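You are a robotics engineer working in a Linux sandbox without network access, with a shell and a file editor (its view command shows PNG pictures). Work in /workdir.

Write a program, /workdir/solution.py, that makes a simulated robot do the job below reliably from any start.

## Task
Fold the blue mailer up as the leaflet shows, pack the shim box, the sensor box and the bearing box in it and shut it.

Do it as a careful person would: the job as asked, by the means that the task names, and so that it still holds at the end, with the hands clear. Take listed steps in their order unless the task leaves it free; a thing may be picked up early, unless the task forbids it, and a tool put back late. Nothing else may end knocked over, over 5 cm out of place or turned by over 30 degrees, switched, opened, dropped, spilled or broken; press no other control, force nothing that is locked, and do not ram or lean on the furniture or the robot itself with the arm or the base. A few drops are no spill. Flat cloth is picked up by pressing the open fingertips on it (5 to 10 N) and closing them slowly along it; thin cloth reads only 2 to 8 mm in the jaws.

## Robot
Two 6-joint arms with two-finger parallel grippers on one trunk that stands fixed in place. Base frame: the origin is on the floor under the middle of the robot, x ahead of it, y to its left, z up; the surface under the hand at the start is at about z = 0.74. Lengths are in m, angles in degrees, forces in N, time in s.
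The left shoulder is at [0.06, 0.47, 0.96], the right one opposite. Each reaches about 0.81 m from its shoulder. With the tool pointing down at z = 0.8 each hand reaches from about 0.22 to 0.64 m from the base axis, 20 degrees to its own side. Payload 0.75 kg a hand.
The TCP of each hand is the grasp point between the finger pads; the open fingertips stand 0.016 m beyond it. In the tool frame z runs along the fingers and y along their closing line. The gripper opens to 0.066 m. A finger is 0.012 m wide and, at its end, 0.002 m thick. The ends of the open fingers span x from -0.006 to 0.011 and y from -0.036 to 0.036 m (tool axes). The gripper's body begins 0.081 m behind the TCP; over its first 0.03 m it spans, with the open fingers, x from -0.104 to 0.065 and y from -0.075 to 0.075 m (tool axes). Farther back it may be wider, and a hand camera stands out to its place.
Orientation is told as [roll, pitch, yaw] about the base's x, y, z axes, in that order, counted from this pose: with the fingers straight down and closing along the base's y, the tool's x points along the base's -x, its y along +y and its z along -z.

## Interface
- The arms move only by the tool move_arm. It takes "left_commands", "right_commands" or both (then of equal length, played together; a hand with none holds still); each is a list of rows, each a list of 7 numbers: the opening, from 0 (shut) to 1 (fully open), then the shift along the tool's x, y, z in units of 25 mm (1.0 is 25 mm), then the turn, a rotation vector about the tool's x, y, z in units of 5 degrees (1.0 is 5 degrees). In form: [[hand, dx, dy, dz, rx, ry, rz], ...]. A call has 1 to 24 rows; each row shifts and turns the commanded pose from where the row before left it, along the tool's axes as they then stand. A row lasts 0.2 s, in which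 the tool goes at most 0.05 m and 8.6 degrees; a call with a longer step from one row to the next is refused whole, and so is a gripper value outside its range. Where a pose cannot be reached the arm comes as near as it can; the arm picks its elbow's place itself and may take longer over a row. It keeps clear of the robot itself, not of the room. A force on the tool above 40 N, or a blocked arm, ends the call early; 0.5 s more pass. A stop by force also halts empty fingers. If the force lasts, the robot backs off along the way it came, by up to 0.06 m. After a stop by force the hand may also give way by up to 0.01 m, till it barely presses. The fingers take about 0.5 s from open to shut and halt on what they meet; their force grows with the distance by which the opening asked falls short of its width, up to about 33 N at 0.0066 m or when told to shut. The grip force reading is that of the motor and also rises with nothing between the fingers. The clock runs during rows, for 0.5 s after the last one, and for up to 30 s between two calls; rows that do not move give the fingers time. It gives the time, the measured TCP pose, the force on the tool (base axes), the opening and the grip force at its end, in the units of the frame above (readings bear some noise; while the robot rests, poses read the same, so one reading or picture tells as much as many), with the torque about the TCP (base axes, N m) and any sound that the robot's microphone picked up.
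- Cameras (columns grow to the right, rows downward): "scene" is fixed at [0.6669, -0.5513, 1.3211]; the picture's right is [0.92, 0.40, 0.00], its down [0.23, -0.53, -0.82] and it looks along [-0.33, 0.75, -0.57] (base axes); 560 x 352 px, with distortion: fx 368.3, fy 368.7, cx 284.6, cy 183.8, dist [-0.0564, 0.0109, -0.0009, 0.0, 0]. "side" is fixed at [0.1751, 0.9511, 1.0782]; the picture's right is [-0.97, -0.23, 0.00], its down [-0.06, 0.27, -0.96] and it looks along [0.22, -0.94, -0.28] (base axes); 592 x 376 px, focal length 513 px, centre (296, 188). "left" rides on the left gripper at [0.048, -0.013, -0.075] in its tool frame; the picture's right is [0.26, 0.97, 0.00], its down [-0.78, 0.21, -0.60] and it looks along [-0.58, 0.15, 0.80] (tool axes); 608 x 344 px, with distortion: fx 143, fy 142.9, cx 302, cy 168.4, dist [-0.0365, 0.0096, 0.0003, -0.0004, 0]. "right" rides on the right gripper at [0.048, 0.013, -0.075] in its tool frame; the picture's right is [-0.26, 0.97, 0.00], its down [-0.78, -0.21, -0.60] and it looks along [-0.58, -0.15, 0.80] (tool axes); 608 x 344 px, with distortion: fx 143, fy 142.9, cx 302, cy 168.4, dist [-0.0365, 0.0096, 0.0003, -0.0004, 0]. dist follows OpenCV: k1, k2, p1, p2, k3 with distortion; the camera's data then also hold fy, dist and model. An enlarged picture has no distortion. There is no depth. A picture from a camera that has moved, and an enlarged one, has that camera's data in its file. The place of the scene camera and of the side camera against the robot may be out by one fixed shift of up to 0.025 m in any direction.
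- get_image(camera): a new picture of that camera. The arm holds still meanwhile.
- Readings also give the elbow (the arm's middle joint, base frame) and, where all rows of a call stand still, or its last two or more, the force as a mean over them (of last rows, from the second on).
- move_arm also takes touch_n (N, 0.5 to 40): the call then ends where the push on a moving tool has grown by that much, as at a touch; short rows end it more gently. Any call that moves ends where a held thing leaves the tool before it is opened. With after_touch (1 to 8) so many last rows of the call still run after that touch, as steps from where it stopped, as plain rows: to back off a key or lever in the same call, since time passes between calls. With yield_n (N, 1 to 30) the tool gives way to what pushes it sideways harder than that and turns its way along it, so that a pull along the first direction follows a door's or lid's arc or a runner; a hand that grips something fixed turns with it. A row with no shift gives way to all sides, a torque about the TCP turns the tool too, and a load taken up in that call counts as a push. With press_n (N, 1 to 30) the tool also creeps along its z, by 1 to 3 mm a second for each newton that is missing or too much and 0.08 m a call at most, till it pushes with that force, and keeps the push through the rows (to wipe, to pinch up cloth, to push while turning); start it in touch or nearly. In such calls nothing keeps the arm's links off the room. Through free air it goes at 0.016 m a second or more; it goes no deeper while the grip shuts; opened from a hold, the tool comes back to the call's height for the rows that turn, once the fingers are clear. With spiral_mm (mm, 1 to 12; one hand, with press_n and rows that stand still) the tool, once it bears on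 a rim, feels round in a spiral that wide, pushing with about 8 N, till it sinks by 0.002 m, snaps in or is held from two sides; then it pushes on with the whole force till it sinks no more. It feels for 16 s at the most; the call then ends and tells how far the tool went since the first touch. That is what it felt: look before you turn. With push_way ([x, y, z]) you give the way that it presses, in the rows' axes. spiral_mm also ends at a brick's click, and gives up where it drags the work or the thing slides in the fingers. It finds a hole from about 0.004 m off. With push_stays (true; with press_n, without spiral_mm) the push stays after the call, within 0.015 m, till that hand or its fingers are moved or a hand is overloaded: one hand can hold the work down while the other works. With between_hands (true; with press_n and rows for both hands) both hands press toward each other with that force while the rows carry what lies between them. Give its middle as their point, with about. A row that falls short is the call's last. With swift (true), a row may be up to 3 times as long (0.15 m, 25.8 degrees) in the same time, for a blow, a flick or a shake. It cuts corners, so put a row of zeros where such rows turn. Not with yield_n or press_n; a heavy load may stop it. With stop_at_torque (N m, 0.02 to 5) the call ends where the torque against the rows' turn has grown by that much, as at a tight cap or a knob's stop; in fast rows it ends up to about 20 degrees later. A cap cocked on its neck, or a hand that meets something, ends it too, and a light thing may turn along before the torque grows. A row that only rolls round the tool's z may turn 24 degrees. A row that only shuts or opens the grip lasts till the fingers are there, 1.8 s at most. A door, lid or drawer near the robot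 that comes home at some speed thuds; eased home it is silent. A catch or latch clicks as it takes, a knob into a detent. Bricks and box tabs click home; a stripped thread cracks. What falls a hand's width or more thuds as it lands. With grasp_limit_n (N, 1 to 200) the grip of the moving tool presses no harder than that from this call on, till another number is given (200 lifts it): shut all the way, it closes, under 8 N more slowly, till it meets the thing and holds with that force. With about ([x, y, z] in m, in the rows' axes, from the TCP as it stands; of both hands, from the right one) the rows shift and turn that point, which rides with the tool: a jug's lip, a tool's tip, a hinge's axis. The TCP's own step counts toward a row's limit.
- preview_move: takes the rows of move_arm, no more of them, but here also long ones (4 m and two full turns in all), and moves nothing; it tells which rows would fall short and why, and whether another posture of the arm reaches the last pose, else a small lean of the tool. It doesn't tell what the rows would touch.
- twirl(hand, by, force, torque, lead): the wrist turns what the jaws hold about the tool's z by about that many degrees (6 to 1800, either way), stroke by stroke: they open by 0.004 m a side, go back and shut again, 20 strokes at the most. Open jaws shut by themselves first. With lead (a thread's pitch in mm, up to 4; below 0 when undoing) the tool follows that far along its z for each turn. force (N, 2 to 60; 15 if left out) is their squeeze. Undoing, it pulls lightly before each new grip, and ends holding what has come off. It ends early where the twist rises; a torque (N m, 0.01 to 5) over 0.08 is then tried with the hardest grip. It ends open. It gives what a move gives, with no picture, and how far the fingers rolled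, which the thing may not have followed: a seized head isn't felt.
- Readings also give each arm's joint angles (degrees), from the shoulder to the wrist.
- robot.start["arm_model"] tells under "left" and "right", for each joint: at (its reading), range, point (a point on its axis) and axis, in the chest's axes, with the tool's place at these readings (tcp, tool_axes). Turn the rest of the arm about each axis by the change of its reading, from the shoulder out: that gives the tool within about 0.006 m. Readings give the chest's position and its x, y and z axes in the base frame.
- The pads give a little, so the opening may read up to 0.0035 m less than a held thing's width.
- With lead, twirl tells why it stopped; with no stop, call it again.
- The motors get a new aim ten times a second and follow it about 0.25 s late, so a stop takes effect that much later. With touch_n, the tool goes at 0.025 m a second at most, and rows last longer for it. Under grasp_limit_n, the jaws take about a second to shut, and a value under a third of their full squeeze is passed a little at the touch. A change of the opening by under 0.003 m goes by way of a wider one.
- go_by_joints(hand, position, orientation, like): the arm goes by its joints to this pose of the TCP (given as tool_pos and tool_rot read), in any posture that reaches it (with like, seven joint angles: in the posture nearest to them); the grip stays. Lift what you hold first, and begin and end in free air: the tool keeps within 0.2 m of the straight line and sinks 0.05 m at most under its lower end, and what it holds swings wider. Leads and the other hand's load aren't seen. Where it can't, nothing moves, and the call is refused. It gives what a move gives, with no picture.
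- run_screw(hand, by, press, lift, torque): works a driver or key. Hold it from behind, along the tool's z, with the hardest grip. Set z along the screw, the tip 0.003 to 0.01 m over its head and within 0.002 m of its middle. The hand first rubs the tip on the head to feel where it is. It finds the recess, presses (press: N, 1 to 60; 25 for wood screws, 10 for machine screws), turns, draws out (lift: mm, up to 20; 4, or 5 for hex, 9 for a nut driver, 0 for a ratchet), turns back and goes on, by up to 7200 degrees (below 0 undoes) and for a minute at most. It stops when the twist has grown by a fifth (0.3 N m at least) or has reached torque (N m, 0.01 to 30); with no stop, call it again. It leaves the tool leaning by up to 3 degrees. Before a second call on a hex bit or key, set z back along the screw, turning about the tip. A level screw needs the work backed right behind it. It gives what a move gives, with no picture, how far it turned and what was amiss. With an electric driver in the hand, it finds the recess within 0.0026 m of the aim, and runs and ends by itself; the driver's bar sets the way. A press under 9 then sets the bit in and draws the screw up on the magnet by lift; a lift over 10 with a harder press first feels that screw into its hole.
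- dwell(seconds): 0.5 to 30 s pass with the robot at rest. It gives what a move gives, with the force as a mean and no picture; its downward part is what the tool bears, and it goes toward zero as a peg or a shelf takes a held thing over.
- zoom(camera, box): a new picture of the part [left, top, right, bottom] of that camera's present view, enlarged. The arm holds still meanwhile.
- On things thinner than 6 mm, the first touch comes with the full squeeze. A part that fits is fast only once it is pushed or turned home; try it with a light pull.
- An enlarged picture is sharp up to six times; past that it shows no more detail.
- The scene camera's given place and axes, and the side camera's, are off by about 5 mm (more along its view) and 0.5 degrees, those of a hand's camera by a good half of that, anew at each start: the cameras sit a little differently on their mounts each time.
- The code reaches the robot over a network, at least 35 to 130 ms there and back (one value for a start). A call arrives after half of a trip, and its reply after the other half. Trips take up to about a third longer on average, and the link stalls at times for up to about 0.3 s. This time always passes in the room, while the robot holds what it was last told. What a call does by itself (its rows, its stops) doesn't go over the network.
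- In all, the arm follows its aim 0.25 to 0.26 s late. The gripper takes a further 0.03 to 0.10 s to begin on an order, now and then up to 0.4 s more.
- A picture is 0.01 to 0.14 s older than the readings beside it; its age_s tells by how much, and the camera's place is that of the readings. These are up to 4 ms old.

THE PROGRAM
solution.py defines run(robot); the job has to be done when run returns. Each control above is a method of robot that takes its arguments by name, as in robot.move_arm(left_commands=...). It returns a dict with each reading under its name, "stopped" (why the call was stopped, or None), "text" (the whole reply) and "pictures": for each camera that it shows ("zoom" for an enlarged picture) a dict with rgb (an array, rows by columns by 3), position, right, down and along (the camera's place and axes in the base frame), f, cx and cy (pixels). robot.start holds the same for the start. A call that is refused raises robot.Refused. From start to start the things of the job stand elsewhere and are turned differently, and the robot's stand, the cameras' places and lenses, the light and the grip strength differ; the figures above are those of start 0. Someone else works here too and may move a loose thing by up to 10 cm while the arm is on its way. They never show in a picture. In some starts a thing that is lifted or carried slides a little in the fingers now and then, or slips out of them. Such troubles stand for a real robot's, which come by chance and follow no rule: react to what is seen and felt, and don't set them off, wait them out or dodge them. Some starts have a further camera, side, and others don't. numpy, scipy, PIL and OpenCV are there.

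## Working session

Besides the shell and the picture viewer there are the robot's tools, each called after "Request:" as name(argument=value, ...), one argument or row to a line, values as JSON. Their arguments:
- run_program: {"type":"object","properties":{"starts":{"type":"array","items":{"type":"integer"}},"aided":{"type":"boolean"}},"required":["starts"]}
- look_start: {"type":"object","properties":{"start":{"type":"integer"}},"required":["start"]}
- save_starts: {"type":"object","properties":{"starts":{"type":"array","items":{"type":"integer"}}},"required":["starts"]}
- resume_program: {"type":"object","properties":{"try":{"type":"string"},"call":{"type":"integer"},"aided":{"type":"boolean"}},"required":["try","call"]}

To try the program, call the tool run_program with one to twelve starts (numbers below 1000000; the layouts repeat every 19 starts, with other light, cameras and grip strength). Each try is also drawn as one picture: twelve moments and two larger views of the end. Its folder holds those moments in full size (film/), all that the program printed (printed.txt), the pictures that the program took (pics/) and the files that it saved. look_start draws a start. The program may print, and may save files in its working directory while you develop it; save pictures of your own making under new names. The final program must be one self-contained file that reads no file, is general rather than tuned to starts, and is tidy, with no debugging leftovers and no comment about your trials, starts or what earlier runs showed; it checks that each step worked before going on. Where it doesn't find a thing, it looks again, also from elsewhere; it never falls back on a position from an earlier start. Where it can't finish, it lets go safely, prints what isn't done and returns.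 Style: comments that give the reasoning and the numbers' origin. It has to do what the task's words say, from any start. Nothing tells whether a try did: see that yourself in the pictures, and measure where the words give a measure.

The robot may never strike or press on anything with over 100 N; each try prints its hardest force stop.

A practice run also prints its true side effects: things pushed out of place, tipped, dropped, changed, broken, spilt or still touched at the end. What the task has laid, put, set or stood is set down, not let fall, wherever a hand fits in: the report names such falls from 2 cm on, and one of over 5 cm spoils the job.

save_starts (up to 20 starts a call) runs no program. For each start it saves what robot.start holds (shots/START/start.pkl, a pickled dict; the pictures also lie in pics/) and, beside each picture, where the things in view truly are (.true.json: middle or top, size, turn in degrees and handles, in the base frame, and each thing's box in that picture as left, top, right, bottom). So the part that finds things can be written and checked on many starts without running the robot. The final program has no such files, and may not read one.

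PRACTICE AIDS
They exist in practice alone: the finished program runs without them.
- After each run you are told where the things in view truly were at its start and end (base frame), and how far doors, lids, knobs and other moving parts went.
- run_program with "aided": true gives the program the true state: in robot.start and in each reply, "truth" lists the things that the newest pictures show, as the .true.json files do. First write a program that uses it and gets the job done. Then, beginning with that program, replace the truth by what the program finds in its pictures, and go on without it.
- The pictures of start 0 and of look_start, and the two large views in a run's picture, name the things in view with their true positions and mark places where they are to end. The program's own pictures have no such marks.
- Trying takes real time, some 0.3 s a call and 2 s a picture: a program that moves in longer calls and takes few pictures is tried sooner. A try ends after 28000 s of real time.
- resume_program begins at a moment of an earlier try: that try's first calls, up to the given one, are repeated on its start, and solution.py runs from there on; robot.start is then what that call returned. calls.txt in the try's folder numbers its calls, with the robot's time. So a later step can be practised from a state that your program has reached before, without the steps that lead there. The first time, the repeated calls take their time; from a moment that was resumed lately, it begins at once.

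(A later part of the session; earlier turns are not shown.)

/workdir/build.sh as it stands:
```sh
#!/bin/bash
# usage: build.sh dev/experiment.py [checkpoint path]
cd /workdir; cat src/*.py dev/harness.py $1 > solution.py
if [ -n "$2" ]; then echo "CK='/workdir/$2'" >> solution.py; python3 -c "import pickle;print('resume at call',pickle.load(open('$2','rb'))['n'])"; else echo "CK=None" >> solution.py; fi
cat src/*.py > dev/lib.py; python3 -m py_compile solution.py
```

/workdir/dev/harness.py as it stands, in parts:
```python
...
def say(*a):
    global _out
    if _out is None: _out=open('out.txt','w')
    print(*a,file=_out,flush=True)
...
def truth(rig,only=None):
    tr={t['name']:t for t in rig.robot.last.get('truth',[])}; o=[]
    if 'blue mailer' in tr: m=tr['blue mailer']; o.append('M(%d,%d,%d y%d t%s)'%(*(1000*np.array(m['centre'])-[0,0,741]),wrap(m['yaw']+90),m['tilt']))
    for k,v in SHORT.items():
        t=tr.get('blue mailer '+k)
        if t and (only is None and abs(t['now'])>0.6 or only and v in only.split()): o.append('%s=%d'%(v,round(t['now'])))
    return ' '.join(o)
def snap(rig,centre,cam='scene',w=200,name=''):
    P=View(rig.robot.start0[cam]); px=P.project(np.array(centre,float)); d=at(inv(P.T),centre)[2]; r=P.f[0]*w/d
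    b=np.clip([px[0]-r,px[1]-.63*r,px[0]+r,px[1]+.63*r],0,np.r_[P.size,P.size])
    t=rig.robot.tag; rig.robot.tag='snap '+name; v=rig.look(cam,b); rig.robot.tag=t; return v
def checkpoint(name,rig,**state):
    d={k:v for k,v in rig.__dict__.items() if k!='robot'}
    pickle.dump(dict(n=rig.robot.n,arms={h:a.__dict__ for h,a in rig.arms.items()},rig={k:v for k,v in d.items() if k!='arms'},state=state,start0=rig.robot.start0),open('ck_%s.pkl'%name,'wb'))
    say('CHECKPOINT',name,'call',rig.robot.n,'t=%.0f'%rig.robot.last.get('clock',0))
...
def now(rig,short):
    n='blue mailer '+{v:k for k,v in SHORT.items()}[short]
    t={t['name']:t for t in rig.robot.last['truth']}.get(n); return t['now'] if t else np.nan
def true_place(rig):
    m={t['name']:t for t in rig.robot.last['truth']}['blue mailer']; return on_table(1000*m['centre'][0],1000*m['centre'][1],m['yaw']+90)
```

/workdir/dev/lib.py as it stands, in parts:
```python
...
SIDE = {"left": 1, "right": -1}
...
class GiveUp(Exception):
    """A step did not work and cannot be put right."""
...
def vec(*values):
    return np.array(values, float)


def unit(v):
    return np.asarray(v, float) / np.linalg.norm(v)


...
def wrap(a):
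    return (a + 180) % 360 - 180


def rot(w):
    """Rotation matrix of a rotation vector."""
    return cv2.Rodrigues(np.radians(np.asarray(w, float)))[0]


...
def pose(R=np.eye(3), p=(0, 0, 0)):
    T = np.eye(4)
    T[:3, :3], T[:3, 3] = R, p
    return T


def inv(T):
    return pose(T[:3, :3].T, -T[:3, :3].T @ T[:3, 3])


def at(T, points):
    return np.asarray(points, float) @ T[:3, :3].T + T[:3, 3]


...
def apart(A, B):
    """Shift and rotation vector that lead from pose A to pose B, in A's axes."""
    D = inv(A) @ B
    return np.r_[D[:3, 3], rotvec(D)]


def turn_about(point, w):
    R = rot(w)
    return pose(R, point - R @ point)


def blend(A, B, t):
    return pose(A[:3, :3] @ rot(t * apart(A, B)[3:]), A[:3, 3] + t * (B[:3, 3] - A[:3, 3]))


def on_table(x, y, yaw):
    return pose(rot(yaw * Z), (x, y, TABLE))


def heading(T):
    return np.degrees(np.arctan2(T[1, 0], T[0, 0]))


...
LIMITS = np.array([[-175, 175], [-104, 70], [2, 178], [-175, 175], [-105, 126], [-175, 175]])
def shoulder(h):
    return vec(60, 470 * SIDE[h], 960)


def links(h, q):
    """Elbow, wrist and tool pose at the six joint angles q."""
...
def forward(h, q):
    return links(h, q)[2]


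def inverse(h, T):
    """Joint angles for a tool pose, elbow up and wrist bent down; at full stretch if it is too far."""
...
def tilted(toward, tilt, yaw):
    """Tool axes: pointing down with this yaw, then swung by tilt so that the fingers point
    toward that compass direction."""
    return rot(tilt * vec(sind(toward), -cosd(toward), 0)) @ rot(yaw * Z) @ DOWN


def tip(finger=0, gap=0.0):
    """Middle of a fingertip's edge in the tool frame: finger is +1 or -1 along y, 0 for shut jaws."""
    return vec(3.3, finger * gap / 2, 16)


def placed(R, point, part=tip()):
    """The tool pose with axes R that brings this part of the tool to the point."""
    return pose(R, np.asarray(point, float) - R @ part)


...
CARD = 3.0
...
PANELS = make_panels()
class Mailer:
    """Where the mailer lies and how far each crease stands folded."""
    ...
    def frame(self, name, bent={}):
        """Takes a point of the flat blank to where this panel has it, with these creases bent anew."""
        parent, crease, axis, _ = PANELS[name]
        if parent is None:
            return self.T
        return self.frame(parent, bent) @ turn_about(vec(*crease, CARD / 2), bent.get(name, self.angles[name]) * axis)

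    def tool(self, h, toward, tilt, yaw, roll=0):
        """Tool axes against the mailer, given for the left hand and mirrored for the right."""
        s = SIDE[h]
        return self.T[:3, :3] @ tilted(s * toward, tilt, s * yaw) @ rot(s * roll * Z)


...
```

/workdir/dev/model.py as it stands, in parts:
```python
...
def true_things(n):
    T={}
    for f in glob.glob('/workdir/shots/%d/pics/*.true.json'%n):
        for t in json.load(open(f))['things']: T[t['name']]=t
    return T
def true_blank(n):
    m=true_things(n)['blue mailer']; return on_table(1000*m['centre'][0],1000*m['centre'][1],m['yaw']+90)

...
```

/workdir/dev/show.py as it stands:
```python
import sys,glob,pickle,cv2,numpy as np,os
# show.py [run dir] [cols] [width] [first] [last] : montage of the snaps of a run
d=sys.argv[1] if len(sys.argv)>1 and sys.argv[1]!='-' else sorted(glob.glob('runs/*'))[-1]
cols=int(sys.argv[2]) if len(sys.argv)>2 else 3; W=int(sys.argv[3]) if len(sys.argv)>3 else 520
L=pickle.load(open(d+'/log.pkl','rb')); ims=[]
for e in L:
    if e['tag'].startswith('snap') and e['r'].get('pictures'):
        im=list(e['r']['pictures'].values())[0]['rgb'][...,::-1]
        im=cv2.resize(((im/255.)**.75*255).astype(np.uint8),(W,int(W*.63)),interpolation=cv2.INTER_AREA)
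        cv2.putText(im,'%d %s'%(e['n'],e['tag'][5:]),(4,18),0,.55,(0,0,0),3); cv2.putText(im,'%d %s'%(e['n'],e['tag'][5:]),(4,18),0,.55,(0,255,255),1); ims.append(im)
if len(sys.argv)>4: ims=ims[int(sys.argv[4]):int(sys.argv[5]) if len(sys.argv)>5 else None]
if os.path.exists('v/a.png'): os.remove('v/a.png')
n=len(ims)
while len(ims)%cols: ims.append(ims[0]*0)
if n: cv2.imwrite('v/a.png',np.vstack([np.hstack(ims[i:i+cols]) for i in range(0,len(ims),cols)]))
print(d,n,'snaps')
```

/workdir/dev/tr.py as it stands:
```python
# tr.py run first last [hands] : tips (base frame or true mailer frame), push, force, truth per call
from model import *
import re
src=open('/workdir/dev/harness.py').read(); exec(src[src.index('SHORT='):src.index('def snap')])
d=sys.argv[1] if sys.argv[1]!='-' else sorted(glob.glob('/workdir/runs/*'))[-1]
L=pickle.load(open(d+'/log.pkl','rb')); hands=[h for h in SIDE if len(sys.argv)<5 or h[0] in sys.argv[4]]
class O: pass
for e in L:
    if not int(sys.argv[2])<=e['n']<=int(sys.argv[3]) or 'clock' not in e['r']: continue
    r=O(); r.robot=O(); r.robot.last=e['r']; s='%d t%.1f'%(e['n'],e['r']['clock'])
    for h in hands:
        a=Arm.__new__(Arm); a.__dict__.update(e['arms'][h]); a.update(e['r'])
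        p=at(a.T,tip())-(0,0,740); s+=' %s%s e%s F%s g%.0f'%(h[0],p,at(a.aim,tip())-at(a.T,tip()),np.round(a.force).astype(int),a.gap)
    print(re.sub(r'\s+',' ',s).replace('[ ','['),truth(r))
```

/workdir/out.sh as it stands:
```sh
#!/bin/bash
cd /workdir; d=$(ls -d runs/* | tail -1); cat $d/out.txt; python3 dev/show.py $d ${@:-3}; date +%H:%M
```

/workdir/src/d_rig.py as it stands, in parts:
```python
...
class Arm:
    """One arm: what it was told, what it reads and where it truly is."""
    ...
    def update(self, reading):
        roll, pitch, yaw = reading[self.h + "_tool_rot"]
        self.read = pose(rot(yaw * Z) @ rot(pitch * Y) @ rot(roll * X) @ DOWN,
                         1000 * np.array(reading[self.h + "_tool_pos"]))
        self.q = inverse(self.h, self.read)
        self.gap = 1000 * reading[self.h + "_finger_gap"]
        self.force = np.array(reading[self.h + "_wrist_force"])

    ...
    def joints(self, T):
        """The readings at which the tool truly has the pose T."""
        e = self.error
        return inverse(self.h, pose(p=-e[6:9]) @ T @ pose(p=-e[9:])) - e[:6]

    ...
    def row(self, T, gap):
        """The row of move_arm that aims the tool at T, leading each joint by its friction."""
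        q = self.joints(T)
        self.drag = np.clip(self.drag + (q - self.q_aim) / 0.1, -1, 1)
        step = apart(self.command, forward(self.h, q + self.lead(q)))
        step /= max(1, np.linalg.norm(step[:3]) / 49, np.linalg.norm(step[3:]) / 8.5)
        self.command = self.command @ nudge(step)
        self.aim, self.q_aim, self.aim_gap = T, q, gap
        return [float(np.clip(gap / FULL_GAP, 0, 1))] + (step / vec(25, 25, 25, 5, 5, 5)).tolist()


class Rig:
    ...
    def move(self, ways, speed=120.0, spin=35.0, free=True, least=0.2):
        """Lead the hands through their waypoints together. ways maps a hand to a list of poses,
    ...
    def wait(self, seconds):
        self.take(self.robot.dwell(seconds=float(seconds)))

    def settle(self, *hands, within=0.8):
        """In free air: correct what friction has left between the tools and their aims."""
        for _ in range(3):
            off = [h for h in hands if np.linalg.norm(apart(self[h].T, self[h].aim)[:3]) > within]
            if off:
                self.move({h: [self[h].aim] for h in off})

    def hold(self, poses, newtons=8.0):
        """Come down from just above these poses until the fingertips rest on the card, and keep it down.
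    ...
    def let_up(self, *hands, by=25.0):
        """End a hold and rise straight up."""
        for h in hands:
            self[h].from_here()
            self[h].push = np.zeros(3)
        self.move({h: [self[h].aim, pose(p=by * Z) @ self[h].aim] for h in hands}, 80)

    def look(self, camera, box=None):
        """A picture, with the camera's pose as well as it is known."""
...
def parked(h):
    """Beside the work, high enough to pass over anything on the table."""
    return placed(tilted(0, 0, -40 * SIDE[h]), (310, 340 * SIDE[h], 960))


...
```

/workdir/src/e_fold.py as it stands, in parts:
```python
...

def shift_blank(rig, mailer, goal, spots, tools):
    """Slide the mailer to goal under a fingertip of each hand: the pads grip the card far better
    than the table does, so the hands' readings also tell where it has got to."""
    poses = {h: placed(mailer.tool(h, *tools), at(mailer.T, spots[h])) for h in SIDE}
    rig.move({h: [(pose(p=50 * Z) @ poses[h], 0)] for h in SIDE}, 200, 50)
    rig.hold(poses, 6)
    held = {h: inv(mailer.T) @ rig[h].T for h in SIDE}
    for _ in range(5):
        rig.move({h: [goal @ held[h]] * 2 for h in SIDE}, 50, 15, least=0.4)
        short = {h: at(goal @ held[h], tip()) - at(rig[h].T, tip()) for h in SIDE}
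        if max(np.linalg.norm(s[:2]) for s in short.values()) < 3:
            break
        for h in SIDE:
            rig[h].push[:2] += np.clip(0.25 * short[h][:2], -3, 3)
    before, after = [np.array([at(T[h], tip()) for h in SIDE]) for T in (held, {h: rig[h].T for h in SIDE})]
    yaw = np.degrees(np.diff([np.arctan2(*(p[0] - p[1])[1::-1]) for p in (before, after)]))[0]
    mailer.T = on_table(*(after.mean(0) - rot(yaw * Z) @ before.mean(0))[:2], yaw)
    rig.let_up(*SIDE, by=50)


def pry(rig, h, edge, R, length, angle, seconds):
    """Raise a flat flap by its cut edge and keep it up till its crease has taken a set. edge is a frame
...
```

```bash
cd /workdir; python3 - <<'E'
import sys; sys.path.insert(0,'dev')
from model import *
D={}
for n in range(19):
    T=true_things(n); b=true_blank(n)
    for k,t in T.items():
        if 'pivot' in t:
            for f in ('pivot','centre','handles'):
                if f in t: D.setdefault(k[12:],{}).setdefault(f,[]).append(at(inv(b),1000*np.array(t[f]).ravel()))
for k,v in sorted(D.items()): print(k,len(v['pivot']),*[np.mean(p,0) for p in v.values()])
E
```

```text
back wall 16 [56.5  0.2  1. ] [93.   0.3  1. ]
front wall 12 [-56.5   0.2   1. ] [-92.8   0.1   1. ]
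left back ear 12 [93.6 90.2  1. ] [ 91.3 115.5   1. ] [ 87.5 134.8   1. ]
left front ear 3 [-94.3  89.3   1. ] [-92.5 114.4   1. ] [-88.3 133.9   1. ]
left inner wall 15 [ -0.5 173.2   1. ] [ -0.6 209.2   1. ] [ -0.7 237.4   1. ]
left lid wing 6 [182.8  83.    1. ] [183.8 109.9   1. ] [194.1 139.    1. ]
left outer wall 10 [-0.1 93.3  1. ] [ -0.4 130.1   1. ]
left wall top 15 [ -0.4 166.3   1. ] [ -0.5 170.    1. ]
lid 12 [129.4   0.4   1. ] [184.5   0.6   1. ]
right back ear 19 [ 94.  -89.7   1. ] [  91.8 -114.9    1. ] [  88.2 -134.2    1. ]
right front ear 16 [-93.6 -89.9   1. ] [ -91.5 -115.1    1. ] [ -87.4 -134.5    1. ]
right inner wall 18 [   0.4 -173.     1. ] [   0.3 -208.9    1. ] [   0.4 -237.3    1. ]
right lid wing 13 [183.  -81.6   1. ] [ 184.2 -108.7    1. ] [ 194.6 -137.6    1. ]
right outer wall 19 [  0.3 -93.2   1. ] [   0.4 -129.9    1. ]
right wall top 19 [   0.4 -166.1    1. ] [   0.4 -169.8    1. ]
tuck flap 4 [239.3   0.8   1. ] [272.4   0.9   1. ] [297.5   1.2   1. ]
```

```bash
cd /workdir; python3 - <<'E'
s=open('dev/harness.py').read()
a=s.index('def true_place')
s=s[:a]+'''PIV={'back wall':(56.5,0),'front wall':(-56.5,0),'lid':(129.5,0),'tuck flap':(239.3,0)}
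for _h,_s in SIDE.items():
    for _k,_v in (('front ear',(-93.8,90)),('back ear',(93.8,90)),('outer wall',(0,93.2)),('wall top',(0,166.2)),('inner wall',(0,173.1)),('lid wing',(182.9,82.2))): PIV[_h+' '+_k]=(_v[0],_v[1]*_s)
def true_mailer(reply,angles=None):
    tr={t['name']:t for t in reply['truth']}; m=tr['blue mailer']; M=Mailer(np.eye(4))
    if angles: M.angles.update(angles)
    seen={k:tr['blue mailer '+k] for k in PIV if 'blue mailer '+k in tr}
    for k,t in seen.items(): M.angles[k]=t['now']
    def known(k): return k=='floor' or k in seen and known(PANELS[k][0])
    A=[vec(0,0,1)]+[at(M.frame(PANELS[k][0]),(*PIV[k],1.5)) for k in seen if known(PANELS[k][0])]
    Bp=[m['centre']]+[t['pivot'] for k,t in seen.items() if known(PANELS[k][0])]; A=np.array(A); Bp=1000*np.array(Bp)
    f=lambda x:np.r_[(at(on_table(*x),A)-Bp)[:,:2].ravel(),wrap(x[2]-m['yaw']-90)]
    M.T=on_table(*least_squares(f,[*Bp[0,:2],m['yaw']+90]).x); M.seen=list(seen); return M
def true_place(rig): return true_mailer(rig.robot.last).T
def cheat(rig,m):
    t=true_mailer(rig.robot.last,m.angles); m.T=rig.fix@t.T; m.angles=t.angles
def state(rig,m,tag,hands='lr',only=None,parts={}):
    s=tag+' t%.0f'%rig.robot.last['clock']; I=inv(rig.fix@true_place(rig)) if any(t['name']=='blue mailer' for t in rig.robot.last.get('truth',[])) else inv(m.T)
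    for h in SIDE:
        if h[0] in hands:
            a=rig[h]; p=parts.get(h,tip()); s+=' %s%s e%s'%(h[0],np.round(at(I@a.T,p)).astype(int),np.round(at(I@a.aim,p)-at(I@a.T,p)).astype(int))
    say(' '.join(s.split()).replace('[ ','['),truth(rig,only))
def views(rig,name,cams=('scene','left','right')):
    t=rig.robot.tag; rig.robot.tag='view '+name
    for c in cams: rig.look(c)
    rig.robot.tag=t
'''
open('dev/harness.py','w').write(s)
s=open('src/e_fold.py').read()
a=s.index('def shift_blank'); b=s.index('    rig.move({h: [(pose(p=50')
s=s[:a]+'''def shift_blank(rig, mailer, goal, spots):
    """Slide the mailer to goal under a fingertip of each hand: the pads grip the card far better
    than the table does, so the hands' readings also tell where it has got to. Of the spots, given
    for the left half, each hand takes the one nearest to x = 340, well within reach and off the trunk."""
    poses = {h: placed(tilted(-80 * s, 18, -20 * s),
                       min((at(mailer.T, (x, s * y, CARD + 0.7)) for x, y in spots), key=lambda p: abs(p[0] - 340)))
             for h, s in SIDE.items()}
'''+s[b:]
s=s.replace('''    held = {h: inv(mailer.T) @ rig[h].T for h in SIDE}
    for _ in range(5):
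        rig.move({h: [goal @ held[h]] * 2 for h in SIDE}, 50, 15, least=0.4)
        short = {h: at(goal @ held[h], tip()) - at(rig[h].T, tip()) for h in SIDE}
        if max(np.linalg.norm(s[:2]) for s in short.values()) < 3:
            break
        for h in SIDE:
            rig[h].push[:2] += np.clip(0.25 * short[h][:2], -3, 3)
    before, after = [np.array([at(T[h], tip()) for h in SIDE]) for T in (held, {h: rig[h].T for h in SIDE})]
''','''    before = after = np.array([at(inv(mailer.T) @ rig[h].T, tip()) for h in SIDE])
    ends = at(goal, before)
    for _ in range(4):
        rig.move({h: [placed(poses[h][:3, :3], end)] * 2 for h, end in zip(SIDE, ends)}, 50, least=0.4)
        after = np.array([at(rig[h].T, tip()) for h in SIDE])
        if np.abs(ends - after)[:, :2].max() < 3:
            break
        for h, short in zip(SIDE, ends - after):
            rig[h].push = rig[h].push + np.clip(0.25 * short, -2, 2) * (1, 1, 0)
''').replace("before = after = np","before = np")
open('src/e_fold.py','w').write(s)
s=open('src/d_rig.py').read()
s=s.replace('''        q = self.joints(T)
        self.drag''','''        q = self.joints(T)
        if (q < LIMITS[:, 0]).any() or (q > LIMITS[:, 1]).any() or q[2] < 12:
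            raise GiveUp("the %s hand cannot reach %s" % (self.h, np.round(T[:3, 3])))
        self.drag''')
open('src/d_rig.py','w').write(s)
E
cat > dev/x8.py <<'E'
def experiment(rig,T):
    m=Mailer(T); rig.fix=T@inv(true_place(rig)); say(rig.fix[:2,3],heading(rig.fix))
    shift_blank(rig,m,on_table(325,0,0),[(0,150),(45,150),(90,115),(185,110)])
    say('shifted',m.T[:2,3],heading(m.T)); cheat(rig,m); say('true',m.T[:2,3],heading(m.T))
    rig.move({h:[parked(h)] for h in SIDE},200,40); views(rig,'flat')
    checkpoint('shifted',rig,m=m.__dict__)
    h='left'; a=rig[h]; part=tip(1,66); P={h:part}
    grip=placed(m.tool('right',-45,22,-52),at(m.T,(-42,10,CARD+1.5)))
    rig.move({'right':[(pose(p=60*Z)@grip,0)]},200,50); rig.hold({'right':grip},8); cheat(rig,m); state(rig,m,'held')
    for attempt in range(3):
        pry(rig,h,m.T@pose(rot(90*Z),(100,142.5,0)),m.tool(h,-90,12,0),52.5,25,6); state(rig,m,'pried','l',parts=P)
        if now(rig,'Lbe')>7: break
    else: return
    cheat(rig,m)
    def to(th,r,y,tilt,roll,toward=-90,z=0): return placed(m.tool(h,toward,tilt,toward+90,roll),at(m.frame('back wall',{'back wall':th}),(56.5+r,y,z)),part)
    rig.move({h:[to(0,48,155,30,0,z=15),to(0,48,152,60,0,z=10),to(0,48,150,60,0,z=4)]},80); rig.settle(h); state(rig,m,'before','l',parts=P)
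    checkpoint('pried',rig,m=m.__dict__)
    for y in (130,110,95,80):
        rig.move({h:[to(0,50,y,60,0,z=3)]},30,free=False); state(rig,m,'in %d'%y,'l',parts=P)
    snap(rig,at(m.T,(80,80,40)),'side',200)
    for th,tilt,roll,toward in ((12,65,5,-90),(25,72,20,-95),(40,75,35,-100),(60,76,55,-100),(80,74,75,-96),(95,72,90,-95)):
        rig.move({h:[to(th,53,78,tilt,roll,toward)]},30,20,free=False); state(rig,m,'th %d'%th,parts=P)
        if th in (40,95): snap(rig,at(m.T,(80,80,40)),'side',200); snap(rig,at(m.T,(80,0,40)),'scene',250)
    for i in range(3): rig.wait(4); state(rig,m,'wait',parts=P)
    checkpoint('b95',rig,m=m.__dict__)
E
./build.sh dev/x8.py runs/016_start1/ck_cal.pkl
```

```text
resume at call 28
```

Request:
resume_program(
  try="016_start1",
  call=28,
  aided=true,
)

```text
start 1: the program ran to its end; ended at 43 s after 8 calls; force stops 1, the hardest at 40 N; side effects: spares box left back ear is still touched; picture: runs/017_start1/film.png
truly, at the start (base frame, m): blue mailer middle [0.298, -0.024, 0.741], turned -61.0 degrees; shim box middle [0.337, 0.45, 0.748], turned 135.0 degrees; blue mailer inside top [0.301, -0.022, 0.743], turned -61.0 degrees; sensor box middle [0.496, 0.313, 0.748], turned 99.0 degrees; bearing box middle [0.226, -0.379, 0.748], turned 143.0 degrees; blue mailer left lid wing middle [0.407, 0.16, 0.741], turned to 0.0 degrees (shut 90.0, open 0.0); blue mailer left back ear middle [0.323, 0.121, 0.741], turned to 0.0 degrees (shut 90.0, open 0.0); blue mailer right outer wall middle [0.36, -0.138, 0.741], turned to -0.0 degrees (shut 90.0, open 0.0); blue mailer right wall top middle [0.379, -0.173, 0.741], turned to 0.0 degrees (shut 90.0, open 0.0); blue mailer right front ear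 middle [0.272, -0.169, 0.741], turned to -0.0 degrees (shut 90.0, open 0.0); blue mailer right back ear middle [0.433, -0.081, 0.741], turned to 0.0 degrees (shut 90.0, open 0.0); blue mailer left inner wall middle [0.198, 0.16, 0.741], turned to 0.0 degrees (shut 90.0, open 0.0); blue mailer right inner wall middle [0.398, -0.207, 0.741], turned to 0.0 degrees (shut 90.0, open 0.0); blue mailer front wall middle [0.216, -0.068, 0.741], turned to -0.0 degrees (shut 90.0, open 0.0); blue mailer left wall top middle [0.216, 0.125, 0.741], turned to 0.0 degrees (shut 90.0, open 0.0); blue mailer back wall middle [0.379, 0.021, 0.741], turned to -0.0 degrees (shut 90.0, open 0.0)
truly, at the end (base frame, m): blue mailer middle [0.302, -0.027, 0.741], turned -65.0 degrees; shim box middle [0.337, 0.45, 0.748], turned 135.0 degrees; blue mailer inside top [0.306, -0.025, 0.743], turned -65.0 degrees; sensor box middle [0.496, 0.313, 0.748], turned 99.0 degrees; bearing box middle [0.226, -0.379, 0.748], turned 143.0 degrees; blue mailer left back ear middle [0.337, 0.116, 0.741], turned to 0.0 degrees (shut 90.0, open 0.0); blue mailer right wall top middle [0.373, -0.181, 0.742], turned to 0.4 degrees (shut 90.0, open 0.0); blue mailer right outer wall middle [0.357, -0.145, 0.741], turned to -0.0 degrees (shut 90.0, open 0.0); blue mailer right inner wall middle [0.39, -0.217, 0.742], turned to -0.0 degrees (shut 90.0, open 0.0); blue mailer left lid wing middle [0.423, 0.149, 0.742], turned to 0.1 degrees (shut 90.0, open 0.0); blue mailer left outer wall middle [0.248, 0.091, 0.742], turned to 0.0 degrees (shut 90.0, open 0.0); blue mailer right front ear middle [0.267, -0.17, 0.742], turned to 0.0 degrees (shut 90.0, open 0.0); blue mailer right back ear middle [0.434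, -0.093, 0.742], turned to 0.1 degrees (shut 90.0, open 0.0); blue mailer left wall top middle [0.231, 0.127, 0.742], turned to -0.0 degrees (shut 90.0, open 0.0); blue mailer back wall middle [0.387, 0.012, 0.742], turned to -0.0 degrees (shut 90.0, open 0.0); blue mailer left inner wall middle [0.214, 0.163, 0.742], turned to -0.0 degrees (shut 90.0, open 0.0)
truly, parts that move: blue mailer left lid wing turns from 90 (shut) to 0 (open) degrees: 0 at the start, 0 to 0.1 on the way, 0.1 at the end; blue mailer left back ear turns from 90 (shut) to 0 (open) degrees: 0 at the start, 0 to 0 on the way, 0 at the end; blue mailer right outer wall turns from 90 (shut) to 0 (open) degrees: -0 at the start, -0 to -0 on the way, -0 at the end; blue mailer right wall top turns from 90 (shut) to 0 (open) degrees: 0 at the start, 0 to 0.4 on the way, 0.4 at the end; blue mailer right front ear turns from 90 (shut) to 0 (open) degrees: -0 at the start, -0 to -0 on the way, 0 at the end; blue mailer right back ear turns from 90 (shut) to 0 (open) degrees: 0 at the start, 0 to 0.1 on the way, 0.1 at the end; blue mailer left inner wall turns from 90 (shut) to 0 (open) degrees: 0 at the start, 0 to 0 on the way, -0 at the end; blue mailer right inner wall turns from 90 (shut) to 0 (open) degrees: 0 at the start, 0 to 0 on the way, -0 at the end
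```

```bash
cd /workdir; ./out.sh
```

```text
[-1.   1.7] 0.046666152409541195
   [36] TEXT stops so far: 1, the hardest at 40 N
   [36] TEXT stopped in row 5 (left hand): the force on the tool passed its limit at 40 N (the readings are from after the stop); the commanded pose is now the measured one
Traceback (most recent call last):
  File "solution.py", line 719, in run
    try: experiment(rig,**state)
         ~~~~~~~~~~^^^^^^^^^^^^^
  File "solution.py", line 754, in experiment
    shift_blank(rig,m,on_table(325,0,0),[(0,150),(45,150),(90,115),(185,110)])
    ~~~~~~~~~~~^^^^^^^^^^^^^^^^^^^^^^^^^^^^^^^^^^^^^^^^^^^^^^^^^^^^^^^^^^^^^^^
  File "solution.py", line 631, in shift_blank
    rig.move({h: [placed(poses[h][:3, :3], end)] * 2 for h, end in zip(SIDE, ends)}, 50, least=0.4)
    ~~~~~~~~^^^^^^^^^^^^^^^^^^^^^^^^^^^^^^^^^^^^^^^^^^^^^^^^^^^^^^^^^^^^^^^^^^^^^^^^^^^^^^^^^^^^^^^
  File "solution.py", line 525, in move
    raise GiveUp("a move was stopped: %s" % reading["stopped"])
<run_path>.GiveUp: a move was stopped: stopped in row 5 (left hand): the force on the tool passed its limit at 40 N (the readings are from after the stop); the commanded pose is now the measured one

runs/017_start1 0 snaps
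06:28
```

```bash
cd /workdir; python3 dev/tr.py - 29 43; python3 - <<'E'
import sys; sys.path.insert(0,'dev')
from model import *
L=pickle.load(open('runs/017_start1/log.pkl','rb'))
for e in L[-4:]:
    a=e['arms']['left']; print(e['n'],np.array(e['r']['left_joint angles']),'aim',inverse('left',a['aim']),'cmd',inverse('left',a['command']),a['bias'])
print(np.round(e['k']['left_commands'],2)[:8])
E
```

```text
29 t36.3 l[322.2 126.4 53.2] e[-1.5 -4.4 0.5] F[-5 6 3] g0 r[366.4 -153.7 56.9] e[1.9 -0.1 -3.2] F[-4 -5 3] g0 M(298,-24,0 y29 t0)
30 t37.6 l[319. 123. 10.5] e[1.7 -0.9 -0.8] F[1 -2 4] g0 r[367.4 -154.2 7.3] e[0.9 0.5 2.4] F[2 1 3] g0 M(298,-24,0 y29 t0)
31 t38.4 l[320. 122.6 8.6] e[0.7 -0.5 1.1] F[-4 5 3] g0 r[367.9 -152.3 8.6] e[0.4 -1.4 1.1] F[-1 -1 -3] g0 M(298,-24,0 y29 t0)
32 t39.2 l[321.1 121.5 9.8] e[-0.4 0.6 -0.1] F[-3 3 0] g0 r[368.5 -151.8 9.8] e[-0.1 -1.9 -0.1] F[1 1 -4] g0 M(298,-24,0 y29 t0)
33 t40.0 l[321.9 120.6 10.3] e[-1.2 1.5 -0.6] F[0 -1 0] g0 r[368.4 -153.2 9.5] e[-0.1 -0.5 0.2] F[6 4 -4] g0 M(298,-24,0 y29 t0)
34 t41.0 l[322.3 120.5 4.7] e[-1.6 1.6 -2.5] F[-2 2 10] g0 r[369. -153.3 4. ] e[-0.7 -0.4 -1.8] F[-1 -2 10] g0 M(298,-24,0 y29 t0)
35 t42.0 l[322.2 120.4 4.6] e[0.1 0.1 0.1] F[2 -2 9] g0 r[368.9 -153.4 3.9] e[0.1 0. 0.1] F[-1 -1 9] g0 M(298,-24,0 y29 t0)
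36 t43.5 l[335.3 112.1 6.1] e[80.2 0.6 -1.4] F[3 -3 1] g0 r[363.8 -160.7 4.4] e[-38.2 10.8 -0.5] F[-5 -4 4] g0 M(302,-27,0 y25 t0)
33 [ 48.6  29.    0.  113.3  23.5  23.    5.9] aim [ 48.3  28.9 113.7  23.8  23.7   7.6] cmd [ 48.8  29.1 112.9  24.2  22.9   5.8] [ 0.3  0.3 -0.1  0.6 -0.4 -0.1]
34 [ 48.6  29.9   0.  113.4  24.8  22.    4.8] aim [ 48.3  30.1 113.6  24.8  22.7   6.5] cmd [ 48.7  30.8 113.6  25.5  21.5   4.3] [ 0.3  0.3 -0.1  0.6 -0.4 -0.1]
35 [ 48.5  29.9   0.  113.5  25.   22.    4.8] aim [ 48.3  29.8 113.6  25.   22.5   6.5] cmd [ 48.9  30.8 113.9  25.2  21.7   4.5] [ 0.3  0.3 -0.1  0.6 -0.4 -0.1]
36 [ 47.6  31.8   0.  108.8  23.5  26.    4.3] aim [40.1 39.  94.1 20.4 34.5  4.5] cmd [40.6 40.8 94.1 20.4 33.9  2.3] [ 0.3  0.3 -0.1  0.6 -0.4 -0.1]
[[ 0.  -0.3  0.2  0.2 -0.   0.1  0. ]
 [ 0.  -0.3  0.1  0.  -0.   0.   0. ]
 [ 0.  -0.3  0.1  0.  -0.   0.   0. ]
 [ 0.  -0.3  0.1  0.  -0.   0.   0. ]
 [ 0.  -0.3  0.1  0.  -0.   0.   0. ]
 [ 0.  -0.3  0.1  0.  -0.   0.   0. ]
 [ 0.  -0.3  0.1  0.  -0.   0.   0. ]
 [ 0.  -0.3  0.1  0.  -0.   0.   0. ]]
```

```bash
cd /workdir; cat > dev/x9.py <<'E'
def experiment(rig,T):
    m=Mailer(T); rig.fix=T@inv(true_place(rig))
    h='left'; a=rig[h]; P=at(m.T,(40,30,CARD+0.7)); R=tilted(-80,18,-20)
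    rig.move({h:[(placed(R,P+50*Z),0)]},200,50); rig.hold({h:placed(R,P)},6)
    base=a.aim; r=unit((base[:3,3]-shoulder(h))*(1,1,0)); t=np.cross(Z,r); ang=0
    for N in (6,14,22):
        a.push=-N*Z; rig.move({h:[a.aim]*2})
        for d in (-4,4):
            rig.move({h:[turn_about(shoulder(h),d*k/4*Z)@a.aim for k in range(1,5)]},25,free=False)
            say(N,d,'F radial %.1f tangential %.1f z %.1f'%(a.force@r,a.force@t,a.force[2]),'lag',(a.aim-a.T)[:3,3]@np.array([r,t,Z]).T,truth(rig))
    rig.let_up(h)
E
./build.sh dev/x9.py runs/016_start1/ck_cal.pkl
```

```text
resume at call 28
```

Request:
resume_program(
  try="016_start1",
  call=28,
  aided=true,
)

```text
start 1: the program ran to its end; ended at 55 s after 15 calls; force stops 1, the hardest at 41 N; side effects: none; picture: runs/018_start1/film.png
truly, at the start (base frame, m): blue mailer middle [0.298, -0.024, 0.741], turned -61.0 degrees; shim box middle [0.337, 0.45, 0.748], turned 135.0 degrees; blue mailer inside top [0.301, -0.022, 0.743], turned -61.0 degrees; sensor box middle [0.496, 0.313, 0.748], turned 99.0 degrees; bearing box middle [0.226, -0.379, 0.748], turned 143.0 degrees; blue mailer left lid wing middle [0.407, 0.16, 0.741], turned to 0.0 degrees (shut 90.0, open 0.0); blue mailer left back ear middle [0.323, 0.121, 0.741], turned to 0.0 degrees (shut 90.0, open 0.0); blue mailer right outer wall middle [0.36, -0.138, 0.741], turned to -0.0 degrees (shut 90.0, open 0.0); blue mailer right wall top middle [0.379, -0.173, 0.741], turned to 0.0 degrees (shut 90.0, open 0.0); blue mailer right front ear middle [0.272, -0.169, 0.741], turned to -0.0 degrees (shut 90.0, open 0.0); blue mailer right back ear middle [0.433, -0.081, 0.741], turned to 0.0 degrees (shut 90.0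, open 0.0); blue mailer left inner wall middle [0.198, 0.16, 0.741], turned to 0.0 degrees (shut 90.0, open 0.0); blue mailer right inner wall middle [0.398, -0.207, 0.741], turned to 0.0 degrees (shut 90.0, open 0.0); blue mailer front wall middle [0.216, -0.068, 0.741], turned to -0.0 degrees (shut 90.0, open 0.0); blue mailer left wall top middle [0.216, 0.125, 0.741], turned to 0.0 degrees (shut 90.0, open 0.0); blue mailer back wall middle [0.379, 0.021, 0.741], turned to -0.0 degrees (shut 90.0, open 0.0)
truly, at the end (base frame, m): blue mailer middle [0.288, -0.03, 0.742], turned -61.0 degrees; shim box middle [0.337, 0.45, 0.748], turned 135.0 degrees; blue mailer inside top [0.291, -0.028, 0.743], turned -61.0 degrees; sensor box middle [0.496, 0.313, 0.748], turned 99.0 degrees; bearing box middle [0.226, -0.379, 0.748], turned 143.0 degrees; blue mailer back wall middle [0.369, 0.016, 0.742], turned to 0.0 degrees (shut 90.0, open 0.0); blue mailer left back ear middle [0.312, 0.116, 0.742], turned to 0.2 degrees (shut 90.0, open 0.0); blue mailer left outer wall middle [0.225, 0.084, 0.742], turned to -0.0 degrees (shut 90.0, open 0.0); blue mailer front wall middle [0.207, -0.074, 0.742], turned to 0.0 degrees (shut 90.0, open 0.0); blue mailer lid middle [0.449, 0.06, 0.742], turned to -0.0 degrees (shut 90.0, open 0.0); blue mailer left wall top middle [0.206, 0.119, 0.741], turned to 0.0 degrees (shut 90.0, open 0.0); blue mailer right back ear middle [0.424, -0.086, 0.742], turned to 0.0 degrees (shut 90.0, open 0.0); blue mailer left front ear middle [0.152, 0.027, 0.742], turned to 0.0 degrees (shut 90.0, open 0.0); blue mailer right outer wall middle [0.351, -0.143, 0.742], turned to 0.0 degrees (shut 90.0, open 0.0); blue mailer left lid wing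 middle [0.396, 0.155, 0.742], turned to 0.0 degrees (shut 90.0, open 0.0); blue mailer left inner wall middle [0.187, 0.154, 0.742], turned to 0.0 degrees (shut 90.0, open 0.0)
truly, parts that move: blue mailer left lid wing turns from 90 (shut) to 0 (open) degrees: 0 at the start, 0 to 0 on the way, 0 at the end; blue mailer left back ear turns from 90 (shut) to 0 (open) degrees: 0 at the start, 0 to 0.2 on the way, 0.2 at the end; blue mailer right outer wall turns from 90 (shut) to 0 (open) degrees: -0 at the start, -0 to -0 on the way, 0 at the end; blue mailer right wall top turns from 90 (shut) to 0 (open) degrees: 0 at the start, 0 to 0 on the way, 0 at the end; blue mailer right front ear turns from 90 (shut) to 0 (open) degrees: -0 at the start, -0 to -0 on the way, -0 at the end; blue mailer right back ear turns from 90 (shut) to 0 (open) degrees: 0 at the start, 0 to 0 on the way, 0 at the end; blue mailer left inner wall turns from 90 (shut) to 0 (open) degrees: 0 at the start, 0 to 0 on the way, 0 at the end; blue mailer right inner wall turns from 90 (shut) to 0 (open) degrees: 0 at the start, 0 to 0 on the way, 0 at the end
```

```bash
cd /workdir; ./out.sh
```

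```text
6 -4 F radial 0.9 tangential 5.5 z 10.5 lag [ -2.1 -20.3   0. ] M(288,-31,0 y29 t0)
6 4 F radial -1.2 tangential -3.6 z 9.5 lag [-0.4 15.2  0.2] M(287,-31,0 y29 t0)
14 -4 F radial 0.9 tangential 4.9 z 23.2 lag [ -1.9 -20.4   0.1] M(287,-31,0 y29 t0)
14 4 F radial -0.6 tangential -5.3 z 23.3 lag [-0.4 15.4  0.4] M(287,-31,0 y29 t0)
   [43] TEXT stops so far: 1, the hardest at 41 N
   [43] TEXT stopped in row 5 (left hand): the force on the tool passed its limit at 41 N (the readings are from after the stop); the commanded pose is now the measured one
Traceback (most recent call last):
  File "solution.py", line 719, in run
    try: experiment(rig,**state)
         ~~~~~~~~~~^^^^^^^^^^^^^
  File "solution.py", line 760, in experiment
    rig.move({h:[turn_about(shoulder(h),d*k/4*Z)@a.aim for k in range(1,5)]},25,free=False)
    ~~~~~~~~^^^^^^^^^^^^^^^^^^^^^^^^^^^^^^^^^^^^^^^^^^^^^^^^^^^^^^^^^^^^^^^^^^^^^^^^^^^^^^^
  File "solution.py", line 525, in move
    raise GiveUp("a move was stopped: %s" % reading["stopped"])
<run_path>.GiveUp: a move was stopped: stopped in row 5 (left hand): the force on the tool passed its limit at 41 N (the readings are from after the stop); the commanded pose is now the measured one

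runs/018_start1 0 snaps
06:30
```

```bash
cd /workdir; cat > dev/fitk.py <<'E'
from model import *
R=[]
for f in sorted(glob.glob('/workdir/runs/*/log.pkl')):
    try: L=pickle.load(open(f,'rb'))
    except Exception: continue
    stopped=False
    for e in L:
        if 'arms' not in e or 'clock' not in e['r']: continue
        if e['r']['stopped']: stopped=True
        if stopped: break
        for h in SIDE:
            a=Arm.__new__(Arm); a.__dict__.update(e['arms'][h]); a.update(e['r']); q=a.q; qc=inverse(h,a.command)
            if qc[1]>69 or qc[4]<10: continue
            J=np.array([np.r_[(forward(h,q+.01*k)-forward(h,q))[:3,3]/1000,np.radians(forward(h,q)[:3,:3]@apart(forward(h,q),forward(h,q+.01*k))[3:])] for k in np.eye(6)])/np.radians(.01)
            tau=-J@np.r_[a.force,e['r'][h+'_wrist_torque']]
            out=np.linalg.norm((links(h,q)[1]-shoulder(h))[:2])/1000
            R.append((f.split('/')[3],h,qc-q,tau,out))
import collections
for st in ('start1','start3','start14'):
  for h in SIDE:
    S=[r for r in R if r[0].endswith(st) and r[1]==h]
    if len(S)<10: continue
    o=[]
    for j in range(6):
        A=np.array([[np.radians(r[2][j]),1,r[4]] for r in S]); b=np.array([r[3][j] for r in S]); x=np.linalg.lstsq(A,b,rcond=None)[0]
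        o.append('%.0f(rms %.2f/%.2f)'%(x[0],np.std(A@x-b),np.std(b)))
    print(st,h,len(S),*o)
for r in R:
    if r[0][:3]=='018' and r[1]=='left': print(np.round(r[2],2).tolist(),np.round(r[3],2).tolist())
E
cd dev; python3 fitk.py
```

```text
start1 left 50 66(rms 0.44/1.21) 222(rms 1.85/4.40) 249(rms 1.46/3.11) 20(rms 0.33/0.44) 79(rms 1.01/1.28) -0(rms 0.05/0.06)
start1 right 43 37(rms 0.37/0.44) 54(rms 1.16/1.42) 14(rms 1.72/1.73) 32(rms 0.20/0.26) -29(rms 0.77/0.87) -0(rms 0.04/0.04)
start3 left 523 67(rms 0.56/1.04) 95(rms 0.80/1.42) 144(rms 1.01/1.39) 21(rms 0.28/0.31) 81(rms 1.00/1.11) 2(rms 0.05/0.06)
start3 right 438 43(rms 0.38/0.46) 203(rms 1.31/2.88) 173(rms 0.89/1.97) 1(rms 0.17/0.17) 116(rms 0.82/1.15) 0(rms 0.04/0.04)
start14 left 51 3(rms 0.37/0.37) 29(rms 0.45/0.57) 242(rms 0.81/1.93) 14(rms 0.17/0.19) -168(rms 0.73/1.04) 1(rms 0.07/0.07)
start14 right 51 -24(rms 0.40/0.41) 28(rms 0.41/0.52) 261(rms 0.75/1.96) 10(rms 0.18/0.20) -128(rms 0.82/1.03) 1(rms 0.06/0.06)
[0.32, 0.15, 0.08, 0.77, -1.12, 0.04] [-0.04, -0.29, -2.69, 0.04, -1.78, -0.05]
[0.26, 0.37, 0.82, 1.24, -1.14, -0.93] [-0.41, 1.57, 0.88, -0.06, 0.01, 0.06]
[0.17, 0.22, 0.89, 1.43, -1.19, -1.03] [-0.06, 1.44, 1.02, 0.04, 0.13, 0.09]
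[0.13, -0.66, 0.45, 0.71, -0.79, -0.35] [0.08, 0.02, 1.92, -0.07, 1.07, 0.01]
[0.18, -1.13, -0.52, 0.78, -0.24, -0.35] [-0.11, -2.27, -0.78, 0.08, 0.06, 0.03]
[0.35, 0.57, -0.34, 0.95, -0.68, -0.64] [-0.44, 0.81, -2.42, 0.06, -1.8, 0.04]
[0.09, 0.74, 0.73, 0.85, -0.13, -0.93] [0.0, 4.05, 4.07, -0.33, 1.36, -0.07]
[0.09, 0.72, 0.73, 0.85, -0.12, -0.93] [0.13, 3.88, 3.67, -0.26, 1.17, -0.05]
[2.34, 0.76, 0.76, 1.57, -0.01, -1.16] [2.85, 5.4, 3.11, 0.34, 0.75, -0.02]
[-1.64, 0.72, 0.72, 0.46, -0.1, -0.71] [-1.83, 4.54, 2.05, -0.69, -0.01, -0.13]
[-1.63, 2.32, 1.48, -0.03, 0.32, -0.82] [-1.78, 11.82, 7.22, -1.0, 1.34, -0.12]
[2.43, 2.38, 1.5, 0.78, 0.36, -0.96] [2.66, 12.22, 6.93, -0.09, 1.69, -0.13]
[-1.83, 2.32, 1.54, 0.85, 0.33, -1.31] [-2.81, 11.87, 6.23, -1.02, 0.88, -0.05]
[-1.74, 3.91, 2.34, 0.07, 0.67, -1.13] [-1.93, 20.72, 14.18, -1.29, 3.5, -0.04]
```

```bash
cd /workdir; sed -i 's/^STIFFNESS = .*/STIFFNESS = vec(65, 280, 280, 20, 100, 10)/' src/d_rig.py
python3 - <<'E'
s=open('src/e_fold.py').read()
a=s.index('    rig.hold(poses, 6)'); b=s.index('    yaw = np.degrees')
s=s[:a]+'''    rig.hold(poses, 5)
    before = np.array([at(inv(mailer.T) @ rig[h].T, tip()) for h in SIDE])
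    # The table's drag (friction about 0.5) is given to the joints too, or the fingers would dig in.
    way = np.array([at(blend(mailer.T, goal, t), before) for t in np.linspace(0, 1, 6)])
    rig.move({h: [(placed(poses[h][:3, :3], b), 0, 3 * (b - a) / (np.linalg.norm(b - a) + 1) - 5 * Z)
                  for a, b in zip(way[:-1, k], way[1:, k])] for k, h in enumerate(SIDE)}, 40)
    after = np.array([at(rig[h].T, tip()) for h in SIDE])
'''+s[b:]
open('src/e_fold.py','w').write(s)
E
./build.sh dev/x8.py runs/016_start1/ck_cal.pkl
```

```text
resume at call 28
```

Request:
resume_program(
  try="016_start1",
  call=28,
  aided=true,
)

```text
start 1: the program ran to its end; ended at 114 s after 50 calls; force stops 0; side effects: spares box is still touched; picture: runs/019_start1/film.png
truly, at the start (base frame, m): blue mailer middle [0.298, -0.024, 0.741], turned -61.0 degrees; shim box middle [0.337, 0.45, 0.748], turned 135.0 degrees; blue mailer inside top [0.301, -0.022, 0.743], turned -61.0 degrees; sensor box middle [0.496, 0.313, 0.748], turned 99.0 degrees; bearing box middle [0.226, -0.379, 0.748], turned 143.0 degrees; blue mailer left lid wing middle [0.407, 0.16, 0.741], turned to 0.0 degrees (shut 90.0, open 0.0); blue mailer left back ear middle [0.323, 0.121, 0.741], turned to 0.0 degrees (shut 90.0, open 0.0); blue mailer right outer wall middle [0.36, -0.138, 0.741], turned to -0.0 degrees (shut 90.0, open 0.0); blue mailer right wall top middle [0.379, -0.173, 0.741], turned to 0.0 degrees (shut 90.0, open 0.0); blue mailer right front ear middle [0.272, -0.169, 0.741], turned to -0.0 degrees (shut 90.0, open 0.0); blue mailer right back ear middle [0.433, -0.081, 0.741], turned to 0.0 degrees (shut 90.0, open 0.0); blue mailer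 left inner wall middle [0.198, 0.16, 0.741], turned to 0.0 degrees (shut 90.0, open 0.0); blue mailer right inner wall middle [0.398, -0.207, 0.741], turned to 0.0 degrees (shut 90.0, open 0.0); blue mailer front wall middle [0.216, -0.068, 0.741], turned to -0.0 degrees (shut 90.0, open 0.0); blue mailer left wall top middle [0.216, 0.125, 0.741], turned to 0.0 degrees (shut 90.0, open 0.0); blue mailer back wall middle [0.379, 0.021, 0.741], turned to -0.0 degrees (shut 90.0, open 0.0)
truly, at the end (base frame, m): blue mailer middle [0.318, -0.009, 0.741], turned -88.0 degrees; shim box middle [0.337, 0.45, 0.748], turned 135.0 degrees; blue mailer inside top [0.322, -0.009, 0.743], turned -88.0 degrees; sensor box middle [0.496, 0.313, 0.748], turned 99.0 degrees; bearing box middle [0.226, -0.379, 0.748], turned 143.0 degrees; blue mailer left back ear middle [0.405, 0.109, 0.742], turned to 1.2 degrees (shut 90.0, open 0.0); blue mailer front wall middle [0.225, -0.012, 0.742], turned to 0.0 degrees (shut 90.0, open 0.0); blue mailer left lid wing middle [0.498, 0.107, 0.742], turned to 0.1 degrees (shut 90.0, open 0.0); blue mailer left outer wall middle [0.313, 0.121, 0.741], turned to 0.0 degrees (shut 90.0, open 0.0); blue mailer left wall top middle [0.312, 0.161, 0.742], turned to 0.0 degrees (shut 90.0, open 0.0); blue mailer left front ear middle [0.222, 0.103, 0.742], turned to 0.0 degrees (shut 90.0, open 0.0); blue mailer left inner wall middle [0.31, 0.2, 0.742], turned to -0.0 degrees (shut 90.0, open 0.0); blue mailer right front ear middle [0.23, -0.127, 0.742], turned to 0.0 degrees (shut 90.0, open 0.0); blue mailer back wall middle [0.411, -0.006, 0.741], turned to -0.0 degrees (shut 90.0, open 0.0); blue mailer right outer wall middle [0.322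, -0.139, 0.742], turned to 0.0 degrees (shut 90.0, open 0.0); blue mailer lid middle [0.502, -0.003, 0.741], turned to 0.0 degrees (shut 90.0, open 0.0)
truly, parts that move: blue mailer left lid wing turns from 90 (shut) to 0 (open) degrees: 0 at the start, 0 to 0.1 on the way, 0.1 at the end; blue mailer left back ear turns from 90 (shut) to 0 (open) degrees: 0 at the start, 0 to 3 on the way, 1.2 at the end; blue mailer right outer wall turns from 90 (shut) to 0 (open) degrees: -0 at the start, -0 to -0 on the way, 0 at the end; blue mailer right wall top turns from 90 (shut) to 0 (open) degrees: 0 at the start, 0 to 0.3 on the way, 0.3 at the end; blue mailer right front ear turns from 90 (shut) to 0 (open) degrees: -0 at the start, -0 to -0 on the way, 0 at the end; blue mailer right back ear turns from 90 (shut) to 0 (open) degrees: 0 at the start, 0 to 0.1 on the way, 0.1 at the end; blue mailer left inner wall turns from 90 (shut) to 0 (open) degrees: 0 at the start, 0 to 0 on the way, -0 at the end; blue mailer right inner wall turns from 90 (shut) to 0 (open) degrees: 0 at the start, 0 to 0 on the way, -0 at the end
```

```bash
cd /workdir; ./out.sh
```

```text
[-1.   1.7] 0.046666152409541195
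shifted [324.4  -0.5] -0.4839550057672597
true [316.3  -3.6] 4.396620265773917
CHECKPOINT shifted call 41 t=49
held t58 l[18 341 222] e[2 2 -2] r[-41 9 5] e[1 1 1] M(317,-5,1 y4 t0)
pried t78 l[98 157 20] e[-1 -1 2] M(317,-7,0 y3 t0) Lbe=1
pried t96 l[94 158 20] e[2 0 3] M(317,-8,0 y3 t0) Lbe=1
pried t114 l[93 160 18] e[1 0 4] M(318,-9,0 y2 t0) Lbe=1
runs/019_start1 0 snaps
06:35
```

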